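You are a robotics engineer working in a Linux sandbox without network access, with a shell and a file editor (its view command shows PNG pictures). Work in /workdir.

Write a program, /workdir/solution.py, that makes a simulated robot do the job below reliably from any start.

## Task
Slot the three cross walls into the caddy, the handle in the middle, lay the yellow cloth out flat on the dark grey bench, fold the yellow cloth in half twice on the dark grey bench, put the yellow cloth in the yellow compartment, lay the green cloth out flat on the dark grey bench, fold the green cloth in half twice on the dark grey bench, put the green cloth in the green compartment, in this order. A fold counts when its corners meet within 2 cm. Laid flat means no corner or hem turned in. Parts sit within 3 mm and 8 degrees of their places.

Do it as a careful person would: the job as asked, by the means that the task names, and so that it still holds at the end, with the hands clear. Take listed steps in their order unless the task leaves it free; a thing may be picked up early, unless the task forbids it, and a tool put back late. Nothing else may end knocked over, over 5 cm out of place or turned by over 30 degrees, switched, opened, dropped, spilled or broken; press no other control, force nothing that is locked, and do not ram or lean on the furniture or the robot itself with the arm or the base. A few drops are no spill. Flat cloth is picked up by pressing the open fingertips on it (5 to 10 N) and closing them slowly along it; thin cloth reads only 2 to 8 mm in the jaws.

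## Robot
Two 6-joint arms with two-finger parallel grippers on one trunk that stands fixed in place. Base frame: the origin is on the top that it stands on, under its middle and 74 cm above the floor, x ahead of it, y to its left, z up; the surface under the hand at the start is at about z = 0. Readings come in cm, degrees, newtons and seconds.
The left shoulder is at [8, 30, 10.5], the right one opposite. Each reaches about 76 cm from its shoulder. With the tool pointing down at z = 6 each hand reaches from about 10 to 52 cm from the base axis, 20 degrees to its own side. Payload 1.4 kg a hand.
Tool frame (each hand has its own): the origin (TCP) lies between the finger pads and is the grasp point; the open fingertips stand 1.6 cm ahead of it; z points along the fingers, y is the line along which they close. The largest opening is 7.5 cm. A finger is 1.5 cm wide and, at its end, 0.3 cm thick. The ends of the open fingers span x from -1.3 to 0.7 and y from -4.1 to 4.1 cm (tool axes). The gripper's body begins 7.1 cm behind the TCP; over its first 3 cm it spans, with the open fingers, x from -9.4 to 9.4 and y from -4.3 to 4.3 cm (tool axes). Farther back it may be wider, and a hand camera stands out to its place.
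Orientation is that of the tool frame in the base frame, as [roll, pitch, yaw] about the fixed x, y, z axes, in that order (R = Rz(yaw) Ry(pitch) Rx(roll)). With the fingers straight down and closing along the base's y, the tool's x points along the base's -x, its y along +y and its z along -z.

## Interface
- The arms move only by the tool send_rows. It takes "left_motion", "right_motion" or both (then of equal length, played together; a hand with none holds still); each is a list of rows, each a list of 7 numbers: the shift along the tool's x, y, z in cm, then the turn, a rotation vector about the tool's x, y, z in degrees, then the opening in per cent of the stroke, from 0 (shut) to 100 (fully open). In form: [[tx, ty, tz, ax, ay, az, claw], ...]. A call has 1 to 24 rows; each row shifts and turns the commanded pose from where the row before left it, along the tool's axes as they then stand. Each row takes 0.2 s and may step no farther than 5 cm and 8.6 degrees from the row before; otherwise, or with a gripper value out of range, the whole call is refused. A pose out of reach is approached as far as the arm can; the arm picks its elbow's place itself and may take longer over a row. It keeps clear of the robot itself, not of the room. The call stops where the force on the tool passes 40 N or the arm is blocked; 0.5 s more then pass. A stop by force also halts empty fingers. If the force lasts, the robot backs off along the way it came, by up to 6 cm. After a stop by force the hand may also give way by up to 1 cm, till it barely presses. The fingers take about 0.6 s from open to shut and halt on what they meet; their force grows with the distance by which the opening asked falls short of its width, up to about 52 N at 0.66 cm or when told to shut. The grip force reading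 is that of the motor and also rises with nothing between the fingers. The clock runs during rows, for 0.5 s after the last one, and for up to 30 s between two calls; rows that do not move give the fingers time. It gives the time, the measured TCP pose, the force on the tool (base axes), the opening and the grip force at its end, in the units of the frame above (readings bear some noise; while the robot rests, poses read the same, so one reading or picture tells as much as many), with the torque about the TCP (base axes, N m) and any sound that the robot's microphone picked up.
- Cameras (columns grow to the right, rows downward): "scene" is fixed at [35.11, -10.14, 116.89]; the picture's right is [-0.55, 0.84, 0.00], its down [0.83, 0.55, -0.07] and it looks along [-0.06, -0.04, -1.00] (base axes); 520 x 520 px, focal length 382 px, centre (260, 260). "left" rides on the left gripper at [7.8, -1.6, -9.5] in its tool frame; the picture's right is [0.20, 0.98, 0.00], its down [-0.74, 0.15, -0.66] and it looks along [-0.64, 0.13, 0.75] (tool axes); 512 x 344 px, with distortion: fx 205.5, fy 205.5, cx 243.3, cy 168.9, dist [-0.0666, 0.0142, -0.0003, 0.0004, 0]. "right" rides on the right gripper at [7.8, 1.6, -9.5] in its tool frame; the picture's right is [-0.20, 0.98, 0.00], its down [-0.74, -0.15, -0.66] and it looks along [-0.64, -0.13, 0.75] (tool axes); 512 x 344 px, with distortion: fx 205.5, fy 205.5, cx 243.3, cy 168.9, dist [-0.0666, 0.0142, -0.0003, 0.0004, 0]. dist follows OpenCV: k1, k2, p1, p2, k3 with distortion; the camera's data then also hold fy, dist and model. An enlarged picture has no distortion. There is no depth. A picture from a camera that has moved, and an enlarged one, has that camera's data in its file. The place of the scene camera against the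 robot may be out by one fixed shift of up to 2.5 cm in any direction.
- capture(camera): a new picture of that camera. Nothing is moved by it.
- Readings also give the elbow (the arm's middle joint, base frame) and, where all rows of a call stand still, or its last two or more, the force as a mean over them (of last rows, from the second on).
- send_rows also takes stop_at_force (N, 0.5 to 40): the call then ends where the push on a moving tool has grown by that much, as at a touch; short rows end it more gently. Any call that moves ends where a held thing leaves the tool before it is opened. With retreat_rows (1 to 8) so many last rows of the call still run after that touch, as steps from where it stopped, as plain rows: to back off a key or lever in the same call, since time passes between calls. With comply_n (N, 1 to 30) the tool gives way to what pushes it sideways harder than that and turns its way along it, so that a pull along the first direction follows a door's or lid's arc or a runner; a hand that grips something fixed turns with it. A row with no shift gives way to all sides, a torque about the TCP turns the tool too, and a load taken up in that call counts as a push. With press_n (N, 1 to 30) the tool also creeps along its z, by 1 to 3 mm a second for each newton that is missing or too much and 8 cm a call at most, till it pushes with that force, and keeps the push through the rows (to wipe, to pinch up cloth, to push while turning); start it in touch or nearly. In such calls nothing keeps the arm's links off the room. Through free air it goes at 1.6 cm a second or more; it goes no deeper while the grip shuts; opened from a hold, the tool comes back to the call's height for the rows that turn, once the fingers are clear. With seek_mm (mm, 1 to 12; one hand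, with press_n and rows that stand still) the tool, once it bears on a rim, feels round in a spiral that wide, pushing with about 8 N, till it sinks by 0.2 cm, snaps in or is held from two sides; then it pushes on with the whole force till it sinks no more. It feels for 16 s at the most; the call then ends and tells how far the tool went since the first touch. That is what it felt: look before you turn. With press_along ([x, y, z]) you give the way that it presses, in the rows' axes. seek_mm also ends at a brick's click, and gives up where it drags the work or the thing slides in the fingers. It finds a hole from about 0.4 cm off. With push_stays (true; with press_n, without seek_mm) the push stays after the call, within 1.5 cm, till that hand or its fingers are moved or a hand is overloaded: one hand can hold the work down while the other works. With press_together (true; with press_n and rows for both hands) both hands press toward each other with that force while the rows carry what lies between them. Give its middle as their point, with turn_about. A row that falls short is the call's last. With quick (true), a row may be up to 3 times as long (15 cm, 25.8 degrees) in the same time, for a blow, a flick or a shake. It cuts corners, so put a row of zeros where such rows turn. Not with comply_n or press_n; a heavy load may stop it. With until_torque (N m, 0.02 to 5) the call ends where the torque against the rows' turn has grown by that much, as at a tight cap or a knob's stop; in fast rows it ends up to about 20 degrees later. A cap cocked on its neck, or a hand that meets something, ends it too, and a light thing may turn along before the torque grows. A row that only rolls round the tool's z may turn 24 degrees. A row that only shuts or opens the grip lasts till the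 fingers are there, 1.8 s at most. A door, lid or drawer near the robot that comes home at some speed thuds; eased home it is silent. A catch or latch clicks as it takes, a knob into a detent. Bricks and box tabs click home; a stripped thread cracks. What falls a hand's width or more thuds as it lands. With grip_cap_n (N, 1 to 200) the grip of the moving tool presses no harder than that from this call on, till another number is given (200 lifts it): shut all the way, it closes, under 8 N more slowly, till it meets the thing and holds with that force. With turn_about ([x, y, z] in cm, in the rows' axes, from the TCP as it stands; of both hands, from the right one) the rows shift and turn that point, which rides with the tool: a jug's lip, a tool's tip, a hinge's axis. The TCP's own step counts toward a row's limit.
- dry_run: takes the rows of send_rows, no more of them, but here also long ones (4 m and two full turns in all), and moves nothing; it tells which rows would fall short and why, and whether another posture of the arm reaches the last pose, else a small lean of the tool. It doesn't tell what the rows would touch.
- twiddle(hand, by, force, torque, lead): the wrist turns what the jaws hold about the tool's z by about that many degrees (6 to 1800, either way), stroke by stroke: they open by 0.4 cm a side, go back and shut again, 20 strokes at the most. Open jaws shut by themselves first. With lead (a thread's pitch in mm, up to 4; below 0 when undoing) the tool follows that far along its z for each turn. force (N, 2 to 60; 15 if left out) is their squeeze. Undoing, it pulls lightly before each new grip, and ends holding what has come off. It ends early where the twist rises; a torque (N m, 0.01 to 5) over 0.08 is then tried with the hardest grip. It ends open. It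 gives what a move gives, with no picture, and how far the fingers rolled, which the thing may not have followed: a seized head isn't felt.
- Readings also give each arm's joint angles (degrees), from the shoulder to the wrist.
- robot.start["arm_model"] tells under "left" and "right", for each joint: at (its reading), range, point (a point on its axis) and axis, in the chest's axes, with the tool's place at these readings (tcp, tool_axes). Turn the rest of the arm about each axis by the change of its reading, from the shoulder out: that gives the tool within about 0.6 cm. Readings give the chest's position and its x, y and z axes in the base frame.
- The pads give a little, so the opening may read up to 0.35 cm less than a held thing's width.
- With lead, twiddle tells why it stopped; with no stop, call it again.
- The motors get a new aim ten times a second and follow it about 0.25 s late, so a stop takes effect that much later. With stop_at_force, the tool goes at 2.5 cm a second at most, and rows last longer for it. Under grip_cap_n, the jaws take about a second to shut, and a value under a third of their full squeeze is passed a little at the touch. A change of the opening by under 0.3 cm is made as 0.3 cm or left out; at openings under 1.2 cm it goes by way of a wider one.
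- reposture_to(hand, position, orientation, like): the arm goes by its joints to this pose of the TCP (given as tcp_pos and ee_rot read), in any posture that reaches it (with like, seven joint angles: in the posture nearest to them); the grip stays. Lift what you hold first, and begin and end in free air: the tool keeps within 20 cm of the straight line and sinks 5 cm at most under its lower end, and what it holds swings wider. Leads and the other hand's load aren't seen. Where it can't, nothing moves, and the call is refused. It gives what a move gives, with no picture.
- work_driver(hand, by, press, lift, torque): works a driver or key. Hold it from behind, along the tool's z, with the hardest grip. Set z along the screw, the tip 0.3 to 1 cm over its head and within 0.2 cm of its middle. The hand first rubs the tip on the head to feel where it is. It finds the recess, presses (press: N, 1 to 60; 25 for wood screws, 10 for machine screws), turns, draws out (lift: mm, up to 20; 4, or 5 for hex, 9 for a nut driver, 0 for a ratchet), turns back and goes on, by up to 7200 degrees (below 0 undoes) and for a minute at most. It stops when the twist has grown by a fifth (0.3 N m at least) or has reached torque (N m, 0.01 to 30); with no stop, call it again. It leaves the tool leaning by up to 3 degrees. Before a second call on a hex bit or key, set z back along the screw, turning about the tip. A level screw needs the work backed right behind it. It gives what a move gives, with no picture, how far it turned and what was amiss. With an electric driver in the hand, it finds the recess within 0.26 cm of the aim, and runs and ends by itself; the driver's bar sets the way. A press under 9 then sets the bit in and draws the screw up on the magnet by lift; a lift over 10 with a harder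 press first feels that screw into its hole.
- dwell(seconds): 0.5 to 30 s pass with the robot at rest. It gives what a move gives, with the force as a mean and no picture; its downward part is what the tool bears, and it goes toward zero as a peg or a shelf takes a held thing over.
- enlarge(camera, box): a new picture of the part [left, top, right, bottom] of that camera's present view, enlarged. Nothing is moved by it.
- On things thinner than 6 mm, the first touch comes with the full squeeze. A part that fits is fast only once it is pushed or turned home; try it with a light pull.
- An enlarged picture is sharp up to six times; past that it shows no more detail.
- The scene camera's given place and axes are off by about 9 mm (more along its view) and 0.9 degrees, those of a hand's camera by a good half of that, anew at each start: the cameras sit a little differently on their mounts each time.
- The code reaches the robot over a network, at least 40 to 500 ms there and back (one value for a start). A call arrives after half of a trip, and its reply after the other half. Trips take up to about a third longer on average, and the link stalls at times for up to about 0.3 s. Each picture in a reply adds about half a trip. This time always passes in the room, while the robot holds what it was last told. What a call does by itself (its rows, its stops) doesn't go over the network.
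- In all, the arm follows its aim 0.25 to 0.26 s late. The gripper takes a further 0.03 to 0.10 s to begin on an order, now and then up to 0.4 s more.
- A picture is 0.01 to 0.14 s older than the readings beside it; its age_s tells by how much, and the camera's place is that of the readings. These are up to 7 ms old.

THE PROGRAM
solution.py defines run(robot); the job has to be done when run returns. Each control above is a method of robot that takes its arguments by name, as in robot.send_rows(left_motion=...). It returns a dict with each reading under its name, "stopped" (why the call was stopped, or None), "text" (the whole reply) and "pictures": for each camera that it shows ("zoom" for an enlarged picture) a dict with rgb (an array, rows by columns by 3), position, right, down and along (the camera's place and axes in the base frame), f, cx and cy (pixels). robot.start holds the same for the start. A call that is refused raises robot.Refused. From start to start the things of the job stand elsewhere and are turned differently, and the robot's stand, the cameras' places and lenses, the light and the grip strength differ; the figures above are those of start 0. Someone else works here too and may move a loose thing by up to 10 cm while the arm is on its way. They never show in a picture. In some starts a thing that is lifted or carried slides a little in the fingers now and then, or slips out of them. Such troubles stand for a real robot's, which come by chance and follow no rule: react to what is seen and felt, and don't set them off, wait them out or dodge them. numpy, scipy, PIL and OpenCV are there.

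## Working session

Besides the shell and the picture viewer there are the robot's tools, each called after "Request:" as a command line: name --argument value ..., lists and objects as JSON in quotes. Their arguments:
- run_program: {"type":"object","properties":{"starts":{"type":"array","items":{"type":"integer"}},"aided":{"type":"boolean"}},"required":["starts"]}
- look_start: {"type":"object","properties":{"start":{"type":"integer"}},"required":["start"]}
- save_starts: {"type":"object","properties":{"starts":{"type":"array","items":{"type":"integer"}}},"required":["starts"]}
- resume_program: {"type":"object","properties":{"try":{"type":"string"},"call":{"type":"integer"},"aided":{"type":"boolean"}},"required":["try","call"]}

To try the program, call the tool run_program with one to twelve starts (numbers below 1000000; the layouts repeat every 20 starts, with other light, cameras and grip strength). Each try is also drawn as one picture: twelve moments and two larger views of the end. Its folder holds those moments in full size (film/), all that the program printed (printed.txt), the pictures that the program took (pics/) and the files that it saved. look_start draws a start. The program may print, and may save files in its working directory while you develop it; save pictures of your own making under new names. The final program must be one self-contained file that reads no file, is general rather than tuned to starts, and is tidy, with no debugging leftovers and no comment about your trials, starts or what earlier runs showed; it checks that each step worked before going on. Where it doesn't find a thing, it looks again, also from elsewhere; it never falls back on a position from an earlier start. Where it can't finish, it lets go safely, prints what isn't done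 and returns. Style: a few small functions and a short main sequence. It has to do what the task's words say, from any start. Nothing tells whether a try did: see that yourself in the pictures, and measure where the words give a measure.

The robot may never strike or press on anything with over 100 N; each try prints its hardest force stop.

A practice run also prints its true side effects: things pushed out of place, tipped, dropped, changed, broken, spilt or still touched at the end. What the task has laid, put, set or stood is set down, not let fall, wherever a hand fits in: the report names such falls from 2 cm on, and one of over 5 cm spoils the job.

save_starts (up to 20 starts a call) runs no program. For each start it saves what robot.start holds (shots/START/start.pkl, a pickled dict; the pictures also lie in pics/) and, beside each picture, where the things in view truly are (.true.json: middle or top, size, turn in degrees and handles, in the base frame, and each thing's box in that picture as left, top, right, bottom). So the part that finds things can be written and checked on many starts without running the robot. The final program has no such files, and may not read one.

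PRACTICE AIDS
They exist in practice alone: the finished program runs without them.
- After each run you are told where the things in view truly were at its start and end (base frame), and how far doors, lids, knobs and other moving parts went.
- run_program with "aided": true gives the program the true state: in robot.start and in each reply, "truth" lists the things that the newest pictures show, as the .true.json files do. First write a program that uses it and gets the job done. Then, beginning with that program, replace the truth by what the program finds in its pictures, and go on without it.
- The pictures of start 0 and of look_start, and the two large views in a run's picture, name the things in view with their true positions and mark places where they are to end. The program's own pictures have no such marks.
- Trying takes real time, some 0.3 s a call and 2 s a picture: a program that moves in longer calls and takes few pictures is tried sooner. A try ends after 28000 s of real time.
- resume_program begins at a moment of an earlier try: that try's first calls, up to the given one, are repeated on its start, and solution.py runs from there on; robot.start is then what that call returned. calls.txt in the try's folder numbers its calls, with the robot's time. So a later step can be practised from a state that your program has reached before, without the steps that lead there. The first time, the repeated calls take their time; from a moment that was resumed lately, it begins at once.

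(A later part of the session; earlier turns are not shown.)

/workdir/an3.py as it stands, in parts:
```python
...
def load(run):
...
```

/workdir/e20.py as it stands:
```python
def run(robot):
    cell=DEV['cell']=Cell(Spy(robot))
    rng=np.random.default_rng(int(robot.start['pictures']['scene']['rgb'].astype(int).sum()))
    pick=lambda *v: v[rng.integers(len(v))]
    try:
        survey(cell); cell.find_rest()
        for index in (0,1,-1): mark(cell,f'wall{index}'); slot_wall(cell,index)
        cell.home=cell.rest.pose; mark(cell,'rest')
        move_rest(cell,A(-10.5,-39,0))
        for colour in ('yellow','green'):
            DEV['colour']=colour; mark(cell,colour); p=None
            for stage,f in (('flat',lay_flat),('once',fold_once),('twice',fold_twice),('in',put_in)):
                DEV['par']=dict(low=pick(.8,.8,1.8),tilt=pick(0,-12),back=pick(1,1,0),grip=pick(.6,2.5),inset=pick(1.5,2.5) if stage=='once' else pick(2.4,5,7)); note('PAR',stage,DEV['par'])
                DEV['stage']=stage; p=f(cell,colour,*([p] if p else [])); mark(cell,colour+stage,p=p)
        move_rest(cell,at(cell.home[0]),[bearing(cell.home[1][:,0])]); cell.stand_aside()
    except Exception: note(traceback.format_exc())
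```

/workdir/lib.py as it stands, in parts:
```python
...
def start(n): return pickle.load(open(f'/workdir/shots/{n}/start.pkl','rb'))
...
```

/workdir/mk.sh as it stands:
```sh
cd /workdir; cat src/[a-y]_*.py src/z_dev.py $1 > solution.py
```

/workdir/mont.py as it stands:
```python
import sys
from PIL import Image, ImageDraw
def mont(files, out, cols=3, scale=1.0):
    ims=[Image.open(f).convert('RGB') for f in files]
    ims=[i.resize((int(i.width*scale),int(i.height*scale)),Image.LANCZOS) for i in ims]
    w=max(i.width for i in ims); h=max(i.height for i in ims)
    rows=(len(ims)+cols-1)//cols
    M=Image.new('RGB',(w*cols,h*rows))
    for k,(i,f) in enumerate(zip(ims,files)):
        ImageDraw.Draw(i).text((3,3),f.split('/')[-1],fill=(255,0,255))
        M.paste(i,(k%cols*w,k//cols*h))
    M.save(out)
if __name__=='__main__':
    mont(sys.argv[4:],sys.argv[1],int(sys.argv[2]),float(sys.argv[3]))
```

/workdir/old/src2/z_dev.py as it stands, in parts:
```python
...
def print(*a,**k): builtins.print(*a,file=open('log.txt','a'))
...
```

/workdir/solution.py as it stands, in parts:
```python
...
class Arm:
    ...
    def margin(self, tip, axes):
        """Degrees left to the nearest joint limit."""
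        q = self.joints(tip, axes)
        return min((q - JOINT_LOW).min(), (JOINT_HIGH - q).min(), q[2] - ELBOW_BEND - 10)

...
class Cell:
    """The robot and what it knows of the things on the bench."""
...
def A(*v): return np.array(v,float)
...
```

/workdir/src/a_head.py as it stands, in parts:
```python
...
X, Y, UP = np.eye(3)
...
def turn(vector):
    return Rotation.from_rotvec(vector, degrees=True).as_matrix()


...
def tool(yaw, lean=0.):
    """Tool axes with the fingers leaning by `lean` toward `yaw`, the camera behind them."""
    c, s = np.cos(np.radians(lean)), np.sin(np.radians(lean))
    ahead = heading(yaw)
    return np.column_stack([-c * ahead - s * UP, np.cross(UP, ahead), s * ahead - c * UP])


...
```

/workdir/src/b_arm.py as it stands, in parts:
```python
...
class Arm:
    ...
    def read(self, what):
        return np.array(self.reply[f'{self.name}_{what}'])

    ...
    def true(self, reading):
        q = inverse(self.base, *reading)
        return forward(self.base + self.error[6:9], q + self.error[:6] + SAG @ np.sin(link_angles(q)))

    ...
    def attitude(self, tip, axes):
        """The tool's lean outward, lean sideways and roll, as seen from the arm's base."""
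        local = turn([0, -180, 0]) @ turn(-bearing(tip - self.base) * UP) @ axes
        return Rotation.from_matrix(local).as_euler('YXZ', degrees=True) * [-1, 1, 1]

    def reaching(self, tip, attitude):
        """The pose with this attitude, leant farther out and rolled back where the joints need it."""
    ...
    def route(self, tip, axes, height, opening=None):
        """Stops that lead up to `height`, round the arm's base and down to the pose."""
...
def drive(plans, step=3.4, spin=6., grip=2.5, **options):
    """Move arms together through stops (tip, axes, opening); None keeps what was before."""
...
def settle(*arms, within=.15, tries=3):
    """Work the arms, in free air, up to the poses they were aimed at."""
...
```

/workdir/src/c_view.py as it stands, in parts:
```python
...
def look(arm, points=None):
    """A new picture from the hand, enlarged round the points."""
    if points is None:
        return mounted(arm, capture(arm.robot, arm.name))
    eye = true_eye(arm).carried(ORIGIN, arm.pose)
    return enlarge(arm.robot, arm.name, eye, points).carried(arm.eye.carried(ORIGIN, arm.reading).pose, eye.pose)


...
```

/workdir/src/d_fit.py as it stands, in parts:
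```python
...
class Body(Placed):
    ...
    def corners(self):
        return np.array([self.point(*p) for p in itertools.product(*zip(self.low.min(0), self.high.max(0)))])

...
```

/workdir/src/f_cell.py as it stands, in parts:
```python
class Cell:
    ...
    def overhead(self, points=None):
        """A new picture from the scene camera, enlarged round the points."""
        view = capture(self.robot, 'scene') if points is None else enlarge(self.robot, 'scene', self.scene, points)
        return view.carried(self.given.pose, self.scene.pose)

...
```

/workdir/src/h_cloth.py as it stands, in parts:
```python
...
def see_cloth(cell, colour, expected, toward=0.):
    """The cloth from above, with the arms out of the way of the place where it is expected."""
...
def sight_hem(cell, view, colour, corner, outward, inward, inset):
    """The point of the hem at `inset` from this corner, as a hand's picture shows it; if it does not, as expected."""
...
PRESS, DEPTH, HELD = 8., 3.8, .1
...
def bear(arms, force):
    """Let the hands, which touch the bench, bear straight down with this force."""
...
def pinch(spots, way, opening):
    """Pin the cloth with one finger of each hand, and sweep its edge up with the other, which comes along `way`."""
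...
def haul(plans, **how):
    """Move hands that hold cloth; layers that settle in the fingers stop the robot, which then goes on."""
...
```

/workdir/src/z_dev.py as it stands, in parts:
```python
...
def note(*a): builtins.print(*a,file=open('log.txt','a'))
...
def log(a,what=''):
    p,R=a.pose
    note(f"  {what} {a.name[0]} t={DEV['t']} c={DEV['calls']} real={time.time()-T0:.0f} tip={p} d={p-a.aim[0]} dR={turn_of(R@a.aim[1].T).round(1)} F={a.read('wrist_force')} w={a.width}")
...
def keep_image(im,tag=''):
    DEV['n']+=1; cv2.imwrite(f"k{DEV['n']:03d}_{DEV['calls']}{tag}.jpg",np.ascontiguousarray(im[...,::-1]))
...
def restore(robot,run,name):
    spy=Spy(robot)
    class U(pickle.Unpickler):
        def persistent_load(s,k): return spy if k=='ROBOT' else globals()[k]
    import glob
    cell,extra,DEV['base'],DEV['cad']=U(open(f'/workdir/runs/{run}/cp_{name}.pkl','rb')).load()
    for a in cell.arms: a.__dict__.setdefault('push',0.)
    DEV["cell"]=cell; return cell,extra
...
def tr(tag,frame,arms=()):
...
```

```bash
cd /workdir && ls -d runs/0[3-5]* | sed 's/runs\///' | tr '\n' ' '; echo; ls -la --time-style=full-iso e1[0-9].py e20.py old | awk '{print $7,$9}' | cut -c1-8,19-; sed -n '/^def fold/,$p' old/src6/h_cloth.py
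```

```text
030_start12 031_start12 032_start12 033_start12 034_start12 035_start12 036_start1 036_start2 036_start3 036_start4 036_start5 036_start7 036_start8 036_start9 037_start0 037_start10 037_start15 037_start3 037_start4 037_start6 037_start7 037_start9 038_start12 039_start0 039_start10 039_start15 039_start3 039_start4 039_start6 039_start7 039_start9 040_start9 041_start9 042_start9 043_start9 044_start9 045_start9 046_start9 047_start9 048_start0 048_start1 048_start2 048_start3 048_start4 048_start5 048_start6 048_start7 049_start0 049_start1 049_start2 049_start3 049_start4 049_start5 049_start6 049_start7 050_start1 051_start0 051_start1 051_start2 051_start3 051_start4 051_start5 051_start6 051_start7 051_start8 051_start9 
14:01:39 e10.py
14:19:14 e11.py
14:44:46 e12.py
15:05:38 e13.py
15:22:52 e14.py
15:59:39 e15.py
16:12:17 e16.py
16:58:01 e17.py
16:48:40 e18.py
18:08:36 e19.py
19:09:25 e20.py
 
 
 
17:22:42 .
19:37:49 ..
13:30:33 src1
13:40:24 src2
14:50:20 src3
15:50:04 src4
16:48:31 src5
17:22:42 src6
def fold_place(cell):
    return at([cell.right.base[0] + 26, cell.caddy.origin[1] - 18 - SIDE / 2])


def trail(patch, grip, path):
    """How far a cloth turns that is drawn along `path` by the point `grip`, given from its middle."""
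    turned = 0.
    for step in np.diff(path, axis=0):
        turned += np.degrees(np.cross(turn(turned * UP) @ grip, step)[2] / (patch.size @ patch.size / 14 + grip @ grip))
    return turned


def slide(cell, patch, goal, angle):
    """Draw the cloth to the goal by a fingertip, pressed on where that turns it to `angle` on the way."""
    arm, way, found = cell.right, unit(goal - patch.origin), []
    for x, y, quarter in itertools.product(np.linspace(-11, 11, 23), np.linspace(-11, 11, 23), (-90, 0, 90)):
        grip, by = patch.axes @ [x, y, 0], wrap(angle - patch.angle, 90) + quarter
        path = np.linspace(patch.origin + grip, goal + turn(by * UP) @ grip, 10)
        if grip @ way > 3 and abs(by) < 60 and all(19 < dist(p, arm.base) < 58 for p in path):
            found.append((abs(trail(patch, grip, path) - by) + abs(by) / 5 - grip @ way, len(found), path, by))
    if not found:
        raise Trouble('the cloth is out of reach')
    _, _, path, by = min(found)
    note(f' slide {patch.origin} -> {goal} by {by:.0f} cost {min(found)[0]:.0f} path {path[0]} {path[-1]}')  # dev
    yaw = bearing(path.mean(0) - arm.base)
    poses = [arm.reaching(p, arm.attitude(p, tool(yaw + turned))) for p, turned in zip(path, np.linspace(-by / 2, by / 2, 10))]
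    arm.move(*arm.route(*raised(poses[0], 2), 9, 0))
    arm.move(poses[0], step=.8)
    bear([arm], 4)
    log(arm, 'on')  # dev
    arm.move(*poses[1:], step=1.8)
    log(arm, 'slid')  # dev
    bear([arm], 0)
    arm.move((at(arm.pose[0], 6),), step=2)


def lay_flat(cell, colour):
    """Bring the cloth, flat and square, to where both hands reach it."""
    goal, expected = fold_place(cell), at([25, -62])
    for _ in range(5):
        patch = see_cloth(cell, colour, expected)
        if dist(patch.origin, goal) < 3.5 and -20 < patch.angle < 4:
            return patch
        expected = goal if patch.origin[0] > goal[0] - 6 else at([goal[0], patch.origin[1] + 4])
        slide(cell, patch, expected, -8)
    raise Trouble(f'the {colour} cloth could not be laid flat')


def fold_once(cell, colour, patch):
    sheet = upright(cell.locate(patch.view, patch.sheet(colour, (SIDE, SIDE)), [cell.caddy, cell.rest], .5, 1.5))
    sheet = sheet.placed(*raised(sheet.pose, .2))
    lean = max(least_lean(cell.left, [(sheet.point(0, SIDE / 2 - 2, 2.5), patch.angle - 90)]), 10)
    ridge = Ridge(cell, sheet, (0, SIDE / 2 - 2), (0, 2 - SIDE / 2), [(0, lean), (180, 10)], 6.5 if DEV['v'] & 2 else 5.5)
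    place = at([cell.right.base[0] + 23.8, cell.caddy.origin[1] - 24.5])
    note(f' fold once lean {lean}')  # dev
    ridge.pinch()
    ridge.lay(place, -121, (54, 12), (ridge.middle + [2, 0, 13], ridge.angle, 25))
    return see_cloth(cell, colour, patch.origin, -31)


def fold_twice(cell, colour, patch):
    half = patch.size[0] / 2 - .2
    sheet = upright(cell.locate(patch.view, patch.sheet(colour, (2 * half, SIDE)), [cell.caddy, cell.rest], .5, 1.5))
    sheet = sheet.placed(*raised(sheet.pose, .3))
    ridge = Ridge(cell, sheet, (1.8 - half, 0), (half - 2.3, 0), [(0, 30), (0, -20)], 6.5 if DEV['v'] & 2 else 5.5)
    place = at([cell.right.base[0] + 27, cell.caddy.origin[1] - 30]) if DEV['v'] & 1 else at([cell.right.base[0] + 22, cell.caddy.origin[1] - 26])
    ridge.pinch()
    ridge.lay(place, -90, (50, 55) if DEV['v'] & 1 else (30, 25), (ridge.middle + [0, 1.5, 6], ridge.angle - 15, 8), (ridge.middle + [3, 3, 14], ridge.angle - 35, 20))
    return see_cloth(cell, colour, patch.origin)


def put_in(cell, colour, patch):
    start, end = patch.corners[1:3]
    across = unit(end - start)
    nose = patch.chord(patch.origin, np.cross(UP, across))[0]
    sheet = patch.sheet(colour, patch.size - .4)
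    ends = [((nose + .3 * np.cross(UP, across) + side * 5.6 * across - sheet.origin) @ sheet.axes)[:2] for side in (-1, 1)]
    ridge = Ridge(cell, sheet, *ends, [(0, 22), (180, 37)], 5.5)
    middle = cell.caddy.point((1 if colour == 'yellow' else -1) * PITCH / 2, 0, .5)
    angle = wrap(bearing(cell.caddy.axes[:, 0]), 180) - 90
    place = middle + 5.3 * heading(angle - 90)
    note(f' put in {ridge.middle} {ridge.angle} -> {place} {angle}')  # dev
    ridge.pinch()
    ridge.lay(place + UP * (DEV['v'] & 1), angle, (25, 25) if DEV['v'] & 1 else (20, 8), (ridge.middle + [5, 0, 8], ridge.angle, 12), (ridge.middle + [9, 2, 16], ridge.angle, 15),
              (at([place[0] + RUN, -12], 18), angle, 20), (place + [RUN, 0, 18], angle, 20), over=2)
```

```bash
cd /workdir && for r in 036 037 038 039 040 041 042 043 044 045 046 047 048 049; do for d in runs/${r}_start*; do [ -f $d/log.txt ] && grep -H "^   done" $d/log.txt | sed 's/runs\///; s/log.txt://; s/  */ /g; s/w \[[^]]*\]//' | cut -c1-150; done; done | head -70
```

```text
040_start9/ done  d [0.5 3. 3.5 3.9 6.2 6.5] P [10.1 8.3 0.1] [ 8.7 10.9 0.1] [ 5.1 12.4 0.2] [ 5.6 12.5 0.1]
041_start9/ done  d [0.4 0.9 1.8 1.8 1.8 1.9] P [-13.5 -5.7 0.2] [-12.1 -5.7 1.4] [-12.3 -6. 1.5] [-13.1 -4.9 0.1]
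045_start9/ done  d [ 1. 2.3 3.1 12.4 12.7 12.9] P [-13.3 -7.9 0.1] [-14.5 -5.3 1.2] [-2.5 -1. 1.5] [-13.3 -6.9 0.1]
048_start1/ done  d [ 2.5 6. 23.8 26.3 28. 30.3] P [-10.5 -13.4 0.4] [-13.8 12.7 0.6] [-9.6 16.9 0.1] [-11.1 -11. 0.3]
049_start0/ done  d [ 4.9 5.6 27.1 27.2 27.9 28.8] P [ -7.5 -14.3 0.3] [-6.5 12.8 0.8] [-11.9 14.2 0.1] [-12.3 -13.8 0.3]
049_start0/ done  d [ 4.9 5.9 6.3 6.7 7.6 11.2] P [-17.2 -0.2 0.3] [-12.3 -0.1 0.3] [-12.2 -6. 0.1] [-6.6 -3.5 1.4]
049_start0/ done  d [1.3 3.9 5.6 6.6 7.2 8.5] P [-9.2 0.3 2.2] [-5.7 -0.5 0.8] [-5.3 -7.1 0.6] [-6.2 -6.1 0.6]
049_start0/ done  d [ 4.2 5.2 27.1 27.5 27.9 28.3] P [ -8.3 -14.3 0.4] [-8.6 12.8 0.5] [-13.8 13.4 0.1] [-12.5 -14.5 0.1]
049_start2/ done  d [ 5.8 5.8 27.6 27.6 27.7 28.7] P [ -7.4 -14.3 0.5] [-6.7 13.3 0.5] [-12.5 14. 0.1] [-13.2 -13.6 0.3]
049_start2/ done  d [0.8 3.8 4. 4.3 4.4 6.3] P [-15.8 -4.3 0.1] [-13.9 -0.4 0.2] [-12.4 -6.5 0.1] [-15.5 -4.5 0.8]
049_start2/ done  d [0.6 1.6 2.1 5.1 5.3 6.5] P [-5.2 -6.4 0.7] [-4.4 -1.2 0.7] [-4.3 -7.7 0.6] [-5.6 -6.1 1. ]
049_start2/ done  d [ 0.6 2.1 27.4 27.5 27.8 27.9] P [-13.9 -13.5 0.2] [-11.2 13.8 1.8] [-12.2 14.3 0.1] [-13.3 -13.6 0.1]
049_start2/ done  d [ 0.7 3.2 3.3 13.4 13.7 15.3] P [-16.7 -7.5 0.5] [-13.5 -7. 0.8] [-13.6 -7.2 0.1] [-8.8 5.5 1.9]
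049_start2/ done  d [ 0.3 3.4 3.6 13. 13.1 15.5] P [-8.8 -7.1 1.5] [-5.6 -6.3 0.6] [-5.4 -6.5 0.6] [1.3 4.7 1.3]
049_start3/ done  d [ 1.6 1.8 27.2 27.5 27.6 27.9] P [-15.1 -12.7 0.6] [-11.7 14.3 1.7] [-11.7 14.7 0.1] [-13.4 -13.2 0.3]
049_start3/ done  d [ 0.6 5.4 5.5 11.1 13.4 13.7] P [-9.8 -4.3 3.9] [-13.4 -6.2 0.4] [-13.5 -5.7 0.1] [-6.9 5.9 0.6]
049_start3/ done  d [ 0.5 2.6 3.1 14.1 14.4 15.7] P [-9.1 -4.1 1.2] [-6.7 -4.9 0.7] [-6.2 -4.9 0.6] [3.6 5. 2.7]
049_start3/ done  d [ 1.1 2.3 27.3 27.4 27.8 28. ] P [-12.4 -13.8 1.2] [-10.8 13.5 1.8] [-12.2 14.2 0.1] [-12.4 -13.6 0.1]
049_start3/ done  d [ 0.5 1.6 1.8 11.6 11.7 12.1] P [-12.8 -6.6 1.7] [-12.9 -6.1 0.2] [-13.4 -6.2 0.1] [-4.7 1.9 2.5]
049_start3/ done  d [ 1.1 2.3 3.2 11.8 12.6 13.4] P [-5. -6.7 2.4] [-6.5 -6.1 0.8] [-7.6 -6. 0.6] [3.1 1.9 2.6]
049_start5/ done  d [ 1. 1.8 27.2 27.6 27.6 27.9] P [-12.7 -13.7 1.2] [-12.1 13.5 1.7] [-12.9 13.8 0.1] [-12.4 -14. 0.3]
049_start5/ done  d [0.2 2.2 2.3 5. 5.1 5.1] P [-12.8 -6. 2.3] [-13. -6.3 0.1] [-13.2 -6.3 0.1] [-13.5 -1.3 0.9]
049_start5/ done  d [0.2 2. 2.1 3.7 3.9 4. ] P [-6.6 -6.2 2.6] [-7. -6.4 0.7] [-7.2 -6.4 0.6] [-5.5 -2.9 1.4]
049_start5/ done  d [ 3.8 4.4 27.1 27.6 28.1 28.2] P [ -9.7 -13.7 0.8] [-8.8 13.4 0.6] [-13.1 14.3 0.1] [-13.4 -13.8 0.1]
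049_start6/ done  d [ 5.3 5.8 27.7 28.1 28.1 28.8] P [ -7.4 -14. 0.4] [-6.9 13.7 0.6] [-12.1 14.4 0.1] [-13.2 -13.6 0.3]
049_start7/ done  d [ 1.3 2.1 26.9 27.3 28.1 28.6] P [-14.2 -14.6 1.1] [-14.3 12.7 0.1] [-12.7 13.9 0.1] [-13.3 -14.2 0.2]
049_start7/ done  d [2.2 2.6 2.7 3.2 4.1 4.1] P [-14.7 -8.5 1.4] [-13.5 -6.6 0.1] [-14.4 -4.6 0.1] [-12.2 -5.4 2.2]
049_start7/ done  d [1.7 2.1 2.8 3.1 3.7 3.8] P [-7.8 -7.5 1.3] [-5.8 -5.7 0.6] [-6.8 -3.9 0.6] [-4.6 -5.7 1.8]
```

```bash
cd /workdir && sed -n '/^class Ridge/,/^def fold_place/p' old/src6/h_cloth.py; for r in 036 037 039; do for d in runs/${r}_start*; do [ -f $d/log.txt ] && grep -H "TRUE" $d/log.txt | grep -v "open 1.0\|open 0.9" | sed 's/runs\///; s/log.txt://; s/  */ /g; s/ corners.*//; s/ at .*size/ /' | cut -c1-130; done; done | head -60
```

```text
class Ridge:
    """A line across a cloth, which the left hand holds at its start and the right hand at its end."""

    def __init__(self, cell, sheet, start, end, stances, opening):
        start, end = at(sheet.point(*start, 0)), at(sheet.point(*end, 0))
        self.cell, self.arms, self.sheet, self.opening = cell, cell.arms, sheet, opening
        self.middle, self.angle = (start + end) / 2, bearing(end - start)
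        self.hands = [(-arm.side * dist(start, end) / 2 * X + abs(lean) / 90 * UP, tool(yaw, lean))
                      for arm, (yaw, lean) in zip(self.arms, stances)]

    def poses(self, middle, angle, tilt=0., apart=0.):
        """The hands' poses with the ridge at this place and angle, tilted the way it is laid down."""
        frame = middle, turn(angle * UP) @ turn(tilt * X)
        return {arm: carried((tip - arm.side * apart * X, axes), ORIGIN, frame) for arm, (tip, axes) in zip(self.arms, self.hands)}

    def move(self, *stops, opening=None, **how):
        poses = [self.poses(*stop) for stop in stops]
        drive({arm: [(*pose[arm], opening) for pose in poses] for arm in self.arms}, **how)

    def pinch(self):
        """Gather the cloth up along the line, each hand where its own camera shows the place."""
        cell, spots = self.cell, self.poses(self.middle, self.angle)
        over = self.poses(self.middle + 8 * UP, self.angle, apart=4)
        drive({arm: arm.route(*arm.reaching(pose[0], arm.attitude(*pose)), 10, self.opening) for arm, pose in over.items()})
        self.move((self.middle + 5 * UP, self.angle, 0, 1.5))
        for arm, (tip, axes) in spots.items():
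            seen = cell.locate(look(arm), self.sheet, [cell.caddy, cell.rest], .6, 1.5)
            spots[arm] = at(carried((tip, axes), self.sheet.pose, seen.pose)[0], tip[2]), turn(turn_of(seen.axes @ self.sheet.axes.T) * UP) @ axes
        rec('plan', self, spots=[p[0] for p in spots.values()])  # dev
        press(spots)
        rec('pressed', self)  # dev
        gather(self.arms)
        rec('gathered', self, True)  # dev
        frame = self.middle, turn(self.angle * UP)
        self.hands = [carried((at(arm.pose[0], tip[2]), axes), frame, ORIGIN) for arm, (tip, axes) in spots.items()]
        bear(self.arms, 0)

    def lay(self, end, angle, tilts, *lift, over=0.):
        """Lift the ridge by these stops till the cloth hangs, draw its hem along toward `end`, lay it down and let go."""
        way, hang = heading(angle - 90), (SIDE - self.opening) / 2 + .5
        stops = [(end - back * way + (height + over * back / RUN) * UP, angle, tilts[1] + (tilts[0] - tilts[1]) * back / RUN)
                 for back, height in ((RUN, hang + 3.2), (RUN - 1.5, hang + 1.4), (10, hang - 1.5), (1.5, 2.4), (0, 1.2))]
        self.move((self.middle + 2.5 * UP, self.angle), step=1.5)
        rec('raised', self, True)  # dev
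        self.move(*lift, stops[0], step=1.5, spin=4)
        rec('hung', self, True)  # dev
        self.move(*stops[1:], step=1.2)
        rec('laid', self, True)  # dev
        back = np.sin(np.radians(tilts[1])) * way + np.cos(np.radians(tilts[1])) * UP
        self.move((end + 1.6 * UP, angle, tilts[1]), opening=2.2, grip=.8)
        self.move((end + 1.6 * UP + 3.5 * back, angle, tilts[1]), (end + 3.5 * back + 7 * UP, angle, tilts[1] / 2, 3), step=1.2, spin=4)


def fold_place(cell):
037_start0/ hung TRUE open 0.17 top 16.0 d [ 2. 2.3 26. 27.8 28.1 29.9]
037_start4/ hung TRUE open 0.18 top 15.9 d [ 1.7 2.6 26.6 27.9 28.1 29.5]
037_start4/ laid TRUE open 0.5 top 2.8 d [ 1.8 2.3 26.5 27.9 28.2 29.7]
037_start4/ see yellow  [14.34 29.38] area 384 TRUE open 0.55 top 2.2 d [ 1.8 2.1 26.5 27.7 28.2 29.4]
037_start4/ hung TRUE open 0.12 top 17.2 d [4.1 4.2 5. 6. 6.1 7.2]
037_start4/ laid TRUE open 0.31 top 3.3 d [ 4.3 4.9 6.3 10.5 10.8 15. ]
037_start4/ see yellow  [19.36 16.75] area 218 TRUE open 0.33 top 3.2 d [ 4.3 5. 6.4 10.6 10.9 15.2]
037_start6/ hung TRUE open 0.18 top 15.9 d [ 0.7 2.3 27.6 27.8 28.2 28.5]
037_start7/ hung TRUE open 0.19 top 15.9 d [ 0.6 2.9 27.7 27.9 28.2 28.4]
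037_start9/ hung TRUE open 0.18 top 16.1 d [ 0.7 2.6 27.6 27.9 28.2 28.5]
039_start10/ see yellow  [14.39 28.73] area 377 TRUE open 0.54 top 2.5 d [ 0.8 1.2 27.4 28. 28.2 28.8]
039_start10/ see yellow  [15.49 22.5 ] area 248 TRUE open 0.36 top 3.3 d [ 2. 10.8 15.8 16.2 20.3 21.6]
039_start3/ see yellow  [16.28 28.59] area 393 TRUE open 0.55 top 1.8 d [ 2. 4.7 27.6 27.9 28.1 28.8]
039_start6/ see yellow  [14.16 28.81] area 366 TRUE open 0.51 top 2.1 d [ 2.7 3.8 27.2 27.4 27.6 28.2]
039_start6/ see yellow  [15.91 15.94] area 200 TRUE open 0.29 top 3.7 d [2. 3. 5.4 7.3 8.1 9.9]
039_start9/ see yellow  [14.76 28.76] area 387 TRUE open 0.55 top 1.0 d [ 0.2 0.7 27.8 27.8 28. 28. ]
039_start9/ see yellow  [14.94 14.79] area 191 TRUE open 0.28 top 3.8 d [0.2 1.3 1.5 2. 3.1 3.3]
039_start9/END TRUE open 0.3 top 3.4 d [ 2. 2.2 8.4 9.4 10.1 10.9]
039_start9/ see green  [15.69 29.45] area 388 TRUE open 0.54 top 2.4 d [ 2. 4.2 26.5 27.9 28.2 29.7]
```

```bash
cd /workdir && ls runs/051_start5/ | grep "^k" | tr '\n' ' ' | cut -c1-2200; grep -n "PAR\|done\|down \|opened\|before  " runs/051_start5/log.txt | sed 's/  */ /g' | cut -c1-190 | head -24
```

```text
k001_16.jpg k002_22.jpg k003_23.jpg k004_26.jpg k005_27.jpg k006_27.jpg k007_31.jpg k008_32.jpg k009_32.jpg k010_36.jpg k011_39.jpg k012_39.jpg k013_41.jpg k014_42.jpg k015_42.jpg k016_45.jpg k017_51.jpg k018_52.jpg k019_55.jpg k020_56.jpg k021_56.jpg k022_60.jpg k023_61.jpg k024_61.jpg k025_65.jpg k026_69.jpg k027_73.jpg k028_76.jpg k029_76.jpg k030_78.jpg k031_79.jpg k032_79.jpg k033_82.jpg k034_88.jpg k035_89.jpg k036_92.jpg k037_93.jpg k038_93.jpg k039_97.jpg k040_98.jpg k041_98.jpg k042_102.jpg k043_105.jpg k044_108.jpg k045_108.jpg k046_110.jpg k047_111.jpg k048_111.jpg k049_114.jpg k050_124.jpg k051_127c.jpg k052_136c.jpg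 k053_139s.jpg k054_140s.jpg k055_151prl.jpg k056_152prr.jpg k057_156pil.jpg k058_157pir.jpg k059_159s.jpg k060_160s.jpg k061_162dol.jpg k062_163dor.jpg k063_165opl.jpg k064_166opr.jpg k065_173c.jpg k066_189c.jpg k067_206c.jpg k068_210s.jpg k069_221prr.jpg k070_225pir.jpg k071_227s.jpg k072_229dor.jpg k073_231opr.jpg k074_239c.jpg k075_253c.jpg k076_265prr.jpg k077_269pir.jpg k078_272lar.jpg k079_277e.jpg k080_279c.jpg k081_287c.jpg k082_296c.jpg k083_299s.jpg k084_300s.jpg k085_311prl.jpg k086_312prr.jpg k087_316pil.jpg k088_317pir.jpg k089_319s.jpg k090_320s.jpg k091_322dol.jpg k092_323dor.jpg k093_325opl.jpg k094_326opr.jpg k095_333c.jpg k096_349c.jpg k097_353s.jpg k098_364prr.jpg k099_368pir.jpg k100_370s.jpg k101_372dor.jpg k102_374opr.jpg k103_382c.jpg k104_397c.jpg k105_406prr.jpg k106_410pir.jpg k107_413lar.jpg k108_418e.jpg k109_420.jpg k110_430.jpg 
20: half down r t=65.8 c=38 real=93 tip=[25.93 5.62 5.4 ] d=[-0.09 -0.06 0.25] dR=[-0.1 -0. 0.2] F=[1.4 2. 1. ] w=0.42
47: half down r t=115.5 c=75 real=159 tip=[44.74 1.6 2.98] d=[-0.02 0.02 -0.41] dR=[0.1 0.4 0. ] F=[4.5 2.3 0.4] w=0.42
72: half down r t=161.1 c=107 real=215 tip=[7.12 5.91 3.53] d=[-0. -0.05 0.22] dR=[ 0.5 0.2 -0. ] F=[-0.6 0.2 2.6] w=0.42
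86:PAR flat {'low': 0.8, 'tilt': -12, 'back': 0, 'grip': 0.6, 'inset': 2.4}
93:PAR once {'low': 0.8, 'tilt': 0, 'back': 1, 'grip': 0.6, 'inset': 2.5}
96: before w [4.46 4.49] d [28.1 28.1 28.2 28.5 39.5 40.3] P [ 14.7 -14.6 0.1] [14.4 13.5 0.1] [-14.1 13.6 0.1] [-13.5 -14.5 0.3]
119: down w [0.2 0.2] d [ 4.3 4.8 26.8 27.1 27.5 28.5] P [ -8.5 -14.1 0.9] [-8.1 13.4 1.1] [-12.2 14.2 0.1] [-13.1 -12.9 0.3]
120: opened w [4.49 4.46] d [ 5.5 6.3 27.6 27.6 28. 28.4] P [ -6.7 -13.7 0.4] [-6.7 13.8 0.5] [-12.2 14.2 0.1] [-13. -13.4 0.3]
125: done w [1.48 1.47] d [ 1.7 2.2 26.9 27.3 27.4 27.6] P [-13. -13.2 1.8] [-11.6 13.6 1.8] [-12.8 14. 0.1] [-12.9 -13.6 0.1]
127:PAR twice {'low': 1.8, 'tilt': 0, 'back': 1, 'grip': 2.5, 'inset': 7}
144: before w [1.48 4.46] d [ 1.7 1.9 26.9 27.4 27.5 27.8] P [13.8 -6.3 1.8] [-13.2 -6. 1.7] [-13.6 -6.9 0.1] [14.2 -6.3 0.1]
158: down w [1.48 0.25] d [1.4 3.6 6.9 7.2 7.7 7.8] P [-6.7 -7.3 3.6] [-13.2 -6.3 1.4] [-13.6 -6.7 0.1] [-6.1 -5.6 0.5]
159: opened w [1.48 4.54] d [1. 2.2 5.5 6.1 6.6 7.1] P [-7.9 -8.1 1.5] [-13.2 -6.5 0.9] [-13.6 -6.7 0.1] [-6.5 -6.7 0.5]
163: done w [1.48 1.34] d [0.3 0.9 1. 1.1 1.3 1.4] P [-14.6 -6.8 0.5] [-13.3 -6.7 0.2] [-13.6 -6.7 0.1] [-13.5 -6.2 0.9]
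165:PAR in {'low': 0.8, 'tilt': 0, 'back': 1, 'grip': 2.5, 'inset': 5}
171: before w [1.48 5.51] d [0.3 0.9 1. 1.1 1.3 1.5] P [-7.3 -7. 0.5] [-6. -6.8 0.2] [-6.3 -6.8 0.1] [-6. -6.4 1. ]
183: done w [1.48 2.96] d [0.3 0.6 0.7 0.9 1.2 1.5] P [-5.5 -7.8 0.7] [-4.8 -7.7 0.7] [-4.9 -8. 0.6] [-4.2 -7.1 1. ]
186:PAR flat {'low': 0.8, 'tilt': -12, 'back': 1, 'grip': 0.6, 'inset': 5}
197:PAR once {'low': 0.8, 'tilt': 0, 'back': 0, 'grip': 2.5, 'inset': 2.5}
200: before w [4.45 4.49] d [28.1 28.2 28.2 28.4 39.5 40.2] P [ 14.6 -14.7 0.1] [14.5 13.4 0.1] [-13.9 13.7 0.1] [-13.5 -14.5 0.1]
223: down w [0.2 0.2] d [ 3.1 5.1 27.3 27.5 28.2 29. ] P [ -9. -14. 1.] [-8.4 13.5 1.5] [-13.1 14.6 0.1] [-11.9 -13.5 0.1]
224: opened w [4.49 4.47] d [ 2.6 3. 27. 27.3 28.1 28.2] P [-11.4 -13.4 2.6] [-10.8 13.7 1.8] [-13.1 14.6 0.1] [-12. -13.5 0.1]
229: done w [1.5 1.48] d [ 1.5 1.5 27. 27.1 28.1 28.1] P [-13.4 -13.6 0.3] [-12.8 13.5 0.2] [-13.9 14.5 0.1] [-11.9 -13.5 0.1]
231:PAR twice {'low': 1.8, 'tilt': 0, 'back': 1, 'grip': 0.6, 'inset': 7}
```

```bash
cd /workdir/runs/051_start5 && python3 ../../mont.py ../../v/m.png 3 1 k056* k058* k062* k064* k065* k068* k070* k072* k073* 
```

```text
(no output)
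```

View /workdir/v/m.png

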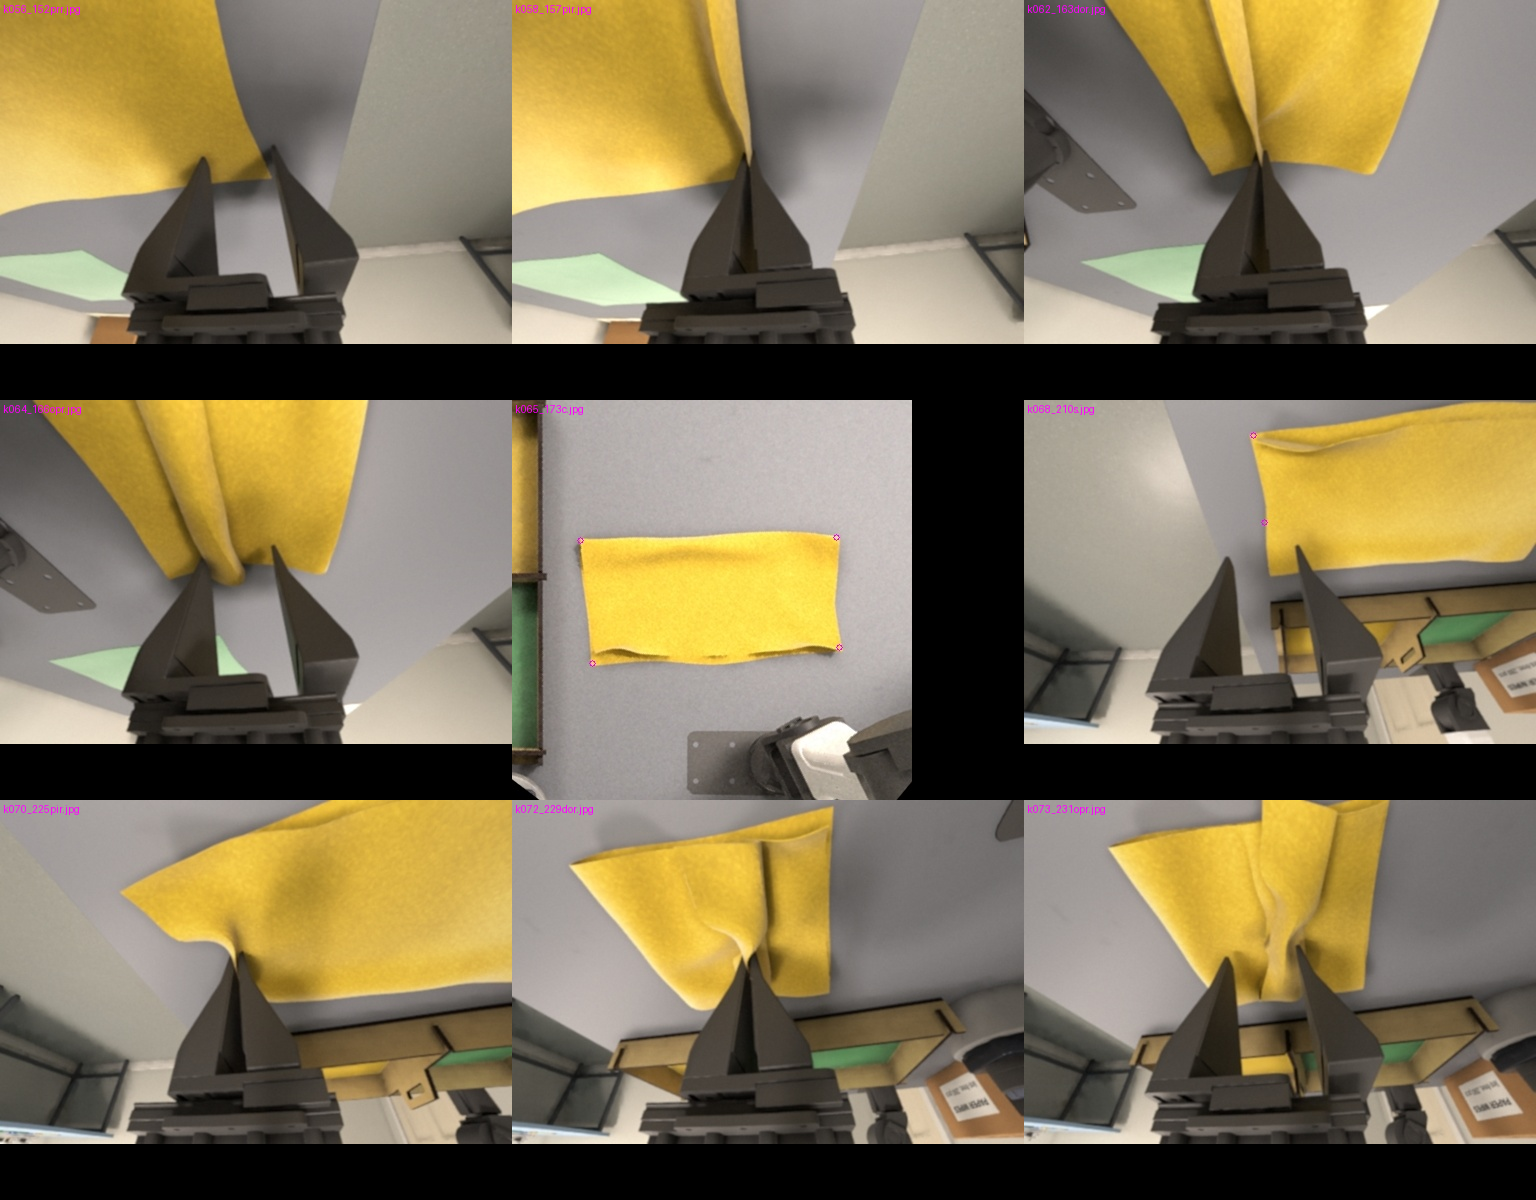

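```bash
cd /workdir && python3 - <<'E'
import json,cv2,numpy as np
ims=[]
for n in (12,13):
    T=json.load(open(f'shots/{n}/pics/000_scene.true.json'))
    T=T if isinstance(T,list) else T.get('things',T)
    for t in T:
        if 'cloth' in t['name'] and 'caddy' not in t['name']: print(n,t)
    im=cv2.imread(f'shots/{n}/pics/000_scene.png'); ims.append(im)
cv2.imwrite('v/m.png',cv2.resize(np.hstack(ims),None,fx=1.4,fy=1.4,interpolation=cv2.INTER_CUBIC))
E
ls shots | tr '\n' ' '
```

```text
12 {'name': 'yellow cloth', 'centre': [34.8, -60.8, 0.1], 'corners': [[50.5, -73.8, 0.1], [48.0, -45.9, 0.1], [19.7, -48.5, 0.1], [22.5, -75.9, 0.3]], 'top_z': 2.1, 'own_corners': [[50.5, -73.8, 0.1], [48.0, -45.9, 0.1], [19.7, -48.5, 0.1], [22.5, -75.9, 0.3]], 'lies_open': 1.0, 'box': [77, 32, 228, 178]}
12 {'name': 'green cloth', 'centre': [12.9, -63.9, 1.2], 'corners': [[21.0, -71.8, 0.1], [21.6, -55.2, 0.1], [2.6, -53.2, 0.1], [7.0, -74.7, 0.2]], 'top_z': 4.3, 'own_corners': [[7.0, -74.7, 0.2], [21.0, -71.8, 0.1], [21.6, -55.2, 0.1], [2.6, -53.2, 0.1]], 'lies_open': 0.43, 'box': [190, 15, 285, 103]}
13 {'name': 'yellow cloth', 'centre': [39.6, -58.9, 0.1], 'corners': [[54.4, -73.1, 0.1], [53.8, -45.0, 0.1], [25.4, -45.5, 0.1], [26.1, -72.8, 0.3]], 'top_z': 2.1, 'own_corners': [[54.4, -73.1, 0.1], [53.8, -45.0, 0.1], [25.4, -45.5, 0.1], [26.1, -72.8, 0.3]], 'lies_open': 1.0, 'box': [123, 65, 236, 147]}
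13 {'name': 'green cloth', 'centre': [17.9, -63.9, 1.2], 'corners': [[26.0, -71.8, 0.1], [26.5, -55.1, 0.1], [7.6, -53.2, 0.1], [12.0, -74.7, 0.2]], 'top_z': 4.3, 'own_corners': [[12.0, -74.7, 0.2], [26.0, -71.8, 0.1], [26.5, -55.1, 0.1], [7.6, -53.2, 0.1]], 'lies_open': 0.43, 'box': [228, 55, 304, 126]}
0 1 10 11 12 13 14 15 16 17 18 19 2 3 4 5 6 7 8 9 
```

View /workdir/v/m.png

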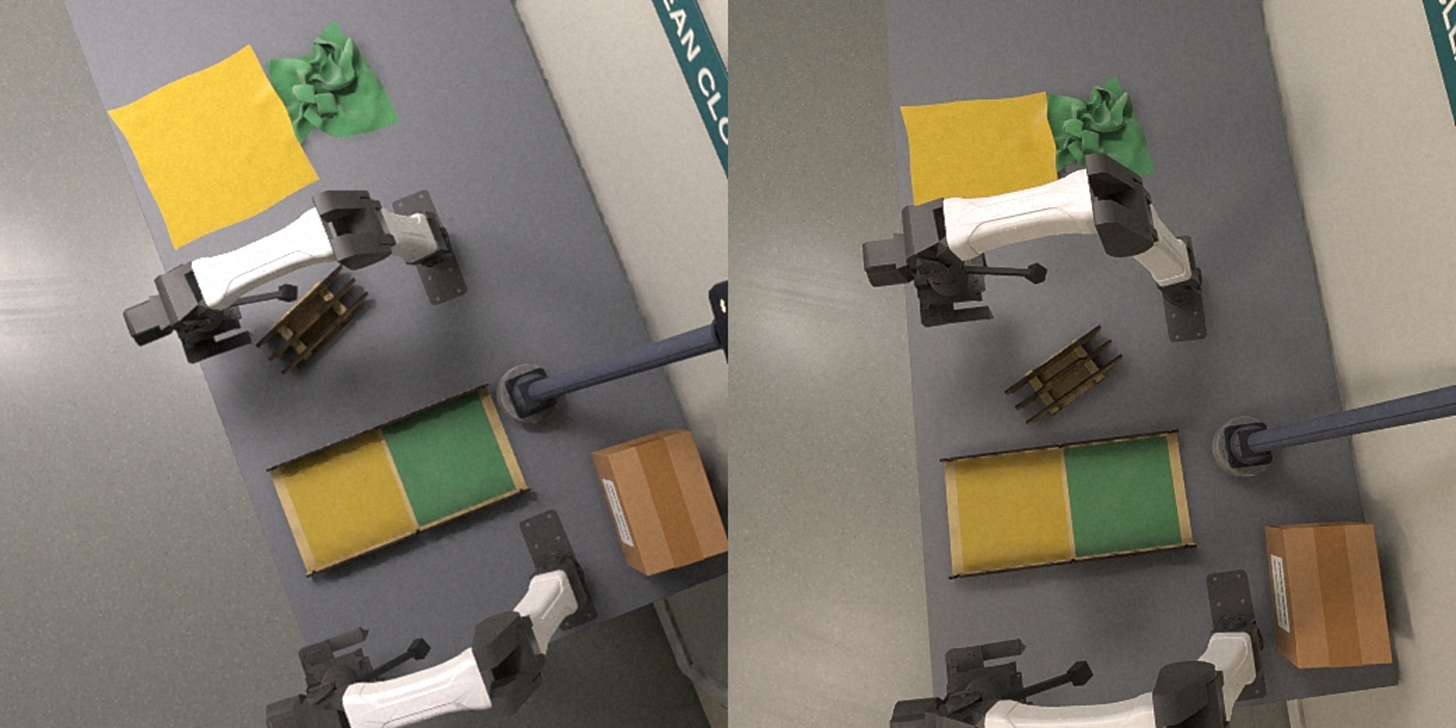

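```bash
cd /workdir && cat >> src/z_dev.py <<'E'
def resume(robot,runs):
    import glob,re
    t=robot.start['t']; c=[]
    for r in runs:
        for f in glob.glob(f'/workdir/runs/{r}_start*/log.txt'):
            for m in re.finditer(r'^## (\S+) call (\d+) t=(\S+)',open(f).read(),re.M): c.append((abs(float(m[3])-t),f.split('/')[-2],m[1]))
    _,run,name=min(c); note('resumed',run,name,t,_)
    cell,extra=restore(robot,run,name); DEV['colour']='green' if 'green' in name else 'yellow'
    return cell,extra,run,name
E
grep "^##" runs/051_start{4,5,6,9,0}/log.txt | grep "flat\|once" | sed 's/runs.051_//; s/.log.txt:##//' | tr '\n' ';'; echo; ls runs/038_start12/*.pkl runs/035_start12/*.pkl; grep "^##" runs/038_start12/log.txt
cat > e22.py <<'E'
def zfold(cell,colour,patch,style):
    arms,way,opening=cell.arms,patch.axes[:,0],DEPTH+.7
    inward={a:-a.side*patch.axes[:,1] for a in arms}; near=dict(zip(arms,patch.corners[[1,2]]))
    axes={a:tool(patch.angle-90,l) for a,l in zip(arms,(12,5))}
    def hem(arm,corner): return sight_hem(cell,look(arm),colour,corner,-way,inward[arm],2.5)
    drive({a:a.route(*a.reaching(near[a]+4*way-2.5*inward[a]+8*UP,a.attitude(near[a]+4*way,axes[a])),10,opening) for a in arms})
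    drive({a:[(near[a]+3*way+1.2*inward[a]+5.5*UP,axes[a])] for a in arms})
    starts={a:hem(a,near[a]) for a in arms}
    F=DEV['F']=(patch.origin,patch.angle); tr('before',F)
    held=pinch({a:(starts[a]+(DEPTH-opening/2)*way+.1*UP,axes[a]) for a in arms},way,opening)
    tr('pinched',F,arms)
    x0=21-starts[cell.right][0]-DEPTH
    def to(*stops,**how): haul({a:[(held[a][0]+(x0+x)*way+z*UP,axes[a]) for x,z in stops] for a in arms},**how)
    to((-x0,3),(2,12),(0,26.5),step=1.5); tr('hung',F,arms); keep_image(cell.overhead().rgb,'h')
    to((3,23.8),(10,16),(15.5,10.5),step=1.2); tr('half',F,arms)
    to((12,8.5),(8.5,6),step=1.2)
    hems={a:hem(a,held[a][0]*[1,1,0]+(x0+1)*way-2.5*inward[a]) for a in arms}; tr('over',F)
    haul({a:[(hems[a]+5.5*way+3.2*UP,),(hems[a]+4.1*way+.9*UP,)] for a in arms},step=1); tr('down',F,arms)
    drive({a:[(hems[a]+(4.1-opening/2+.1)*way+.9*UP,None,opening)] for a in arms},grip=.8); tr('opened',F,arms)
    drive({a:[(a.aim[0]+6*UP,)] for a in arms},step=1.5); tr('lifted',F,arms)
    p=see_cloth(cell,colour,patch.origin); tr('done',F); return p
def unpinch(cell,colour,patch):
    arm,way,opening=cell.right,-patch.axes[:,0],DEPTH+.7
    inward=patch.axes[:,1]; far=patch.corners[3]; axes=tool(patch.angle-90,5); F=DEV['F']=(patch.origin,patch.angle)
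    for z,grip,tilt in ((.1,.7,0),(3,.7,0),(1,2.5,0),(1,.7,20),(1,.7,-20)):
        note('VAR',z,grip,tilt)
        arm.move(*arm.route(far+1.2*inward+5.5*UP,axes,6,opening))
        s=sight_hem(cell,look(arm),colour,far,-way,inward,2.5); tr('before',F); far=s-2.5*inward
        tip,_=pinch({arm:(s+(DEPTH-opening/2)*way,axes)},way,opening)[arm]
        R=turn(tilt*np.cross(UP,way))@axes
        haul({arm:[(tip+3*UP,),(tip+z*UP,R)]},step=1)
        arm.move((tip+z*UP-(opening/2)*way,None,opening),grip=grip); tr('opened',F,[arm])
        arm.move((arm.aim[0]+5*UP,axes),step=1.5); tr('lifted',F,[arm])
def nudge(cell,colour,patch):
    arm=cell.right; F=DEV['F']=(patch.origin,patch.angle); x,y=patch.axes[:,0],patch.axes[:,1]
    for force,move in ((0,1.5*x),(2,1.5*x),(5,-1.5*x),(0,-1.5*y),(3,1.5*y)):
        note('VAR',force,move); look(arm)
        p=patch.corners[2]+3*x+2.5*y
        arm.move(*arm.route(p+2*UP,tool(-90,5),6,0)); settle(arm); tr('before',F,[arm])
        arm.move((p+.15*UP,),step=.5); bear([arm],force); log(arm,'on')
        arm.move((p+move+.15*UP,),step=.4); log(arm,'moved'); bear([arm],0); arm.move((arm.aim[0]+4*UP,),step=1); tr('after',F,[arm])
    for k in (-11,-4,4,11):
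        p=patch.origin+(patch.size[0]/2-1.2)*x+k*y
        arm.move(*arm.route(p+3*UP,tool(0,5),4,3.5)); arm.move((p+.15*UP,),step=.7); bear([arm],6); bear([arm],0); arm.move((p+4*UP,),step=1.5); tr('ironed',F,[arm])
    see_cloth(cell,colour,patch.origin)
def run(robot):
    cell,ex,run_,name=resume(robot,['051']); colour=DEV['colour']; DEV['stage']='once'
    try:
        if name=='yellowflat': zfold(cell,colour,ex['p'],0)
        elif name=='greenflat': unpinch(cell,colour,ex['p'])
        else: nudge(cell,colour,ex['p'])
    except Exception: note(traceback.format_exc())
E
bash mk.sh e22.py; python3 -c "import solution"
```

```text
start4 yellowflat call 121 t=212.4;start4 yellowonce call 156 t=264.8;start4 greenflat call 261 t=471.6;start4 greenonce call 299 t=522.6;start5 yellowflat call 136 t=224.1;start5 yellowonce call 173 t=272.9;start5 greenflat call 296 t=504.2;start5 greenonce call 333 t=555.1;start6 yellowflat call 147 t=246.7;start6 yellowonce call 185 t=294.9;start6 greenflat call 287 t=506.7;start6 greenonce call 325 t=558.9;start9 yellowflat call 128 t=234.4;start9 yellowonce call 166 t=285.5;start9 greenflat call 297 t=536.8;start9 greenonce call 334 t=588.6;start0 yellowflat call 142 t=240.5;start0 yellowonce call 179 t=299.9;start0 greenflat call 288 t=509.4;start0 greenonce call 325 t=562.7;ls: cannot access 'runs/038_start12/*.pkl': No such file or directory
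ls: cannot access 'runs/035_start12/*.pkl': No such file or directory
```

```bash
cd /workdir && sed -i "s/if name=='yellowflat': zfold/if name=='yellowflat' and run_[-1]=='5': zfold/; s/elif name=='greenflat'/elif name=='yellowflat'/" e22.py && bash mk.sh e22.py && python3 - <<'E'
from solution import *
import pickle
class R: 
    start=pickle.load(open('shots/5/start.pkl','rb')); Refused=Exception
    def reposture_to(s,**k): return s.start
c=Cell(R())
for a,y,l in ((c.left,-11,12),(c.right,-34.2,5)):
    for x,z in ((20.4,0),(20.4,3),(23,12),(21,26.5),(24,23.8),(31,16),(36.5,10.5),(25,1)):
        p=A(x,y,z)
        try: q=a.reaching(p,a.attitude(p,tool(-88,l))); print(a.name,p,a.attitude(*q),round(a.margin(*q),1))
        except Trouble as e: print(e)
E
```

```text
left [ 20.4 -11.    0. ] [11.47  3.56 17.  ] 36.1
left [ 20.4 -11.    3. ] [11.47  3.56 17.  ] 30.0
left [ 23. -11.  12.] [11.26  4.18 20.11] 5.5
left [ 21.  -11.   26.5] [32.42  3.7  17.72] 3.0
left [ 24.  -11.   23.8] [28.67  4.41 21.27] 2.5
left [ 31. -11.  16.] [20.49  5.85 28.84] 3.6
left [ 36.5 -11.   10.5] [18.42  6.79 34.06] 3.3
left [ 25. -11.   1.] [11.08  4.63 22.41] 30.8
right [ 20.4 -34.2   0. ] [ 1.57  4.75 71.67] 28.5
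right [ 20.4 -34.2   3. ] [ 1.57  4.75 71.67] 27.1
right [ 23.  -34.2  12. ] [ 1.37  4.81 74.06] 8.0
right [ 21.  -34.2  26.5] [37.52  4.76 72.29] 2.3
right [ 24.  -34.2  23.8] [25.81  4.83 74.81] 2.4
right [ 31.  -34.2  16. ] [ 1.5   4.9  78.42] 2.2
right [ 36.5 -34.2  10.5] [ 0.86  4.93 80.12] 13.4
right [ 25.  -34.2   1. ] [ 1.25  4.84 75.48] 35.6
```

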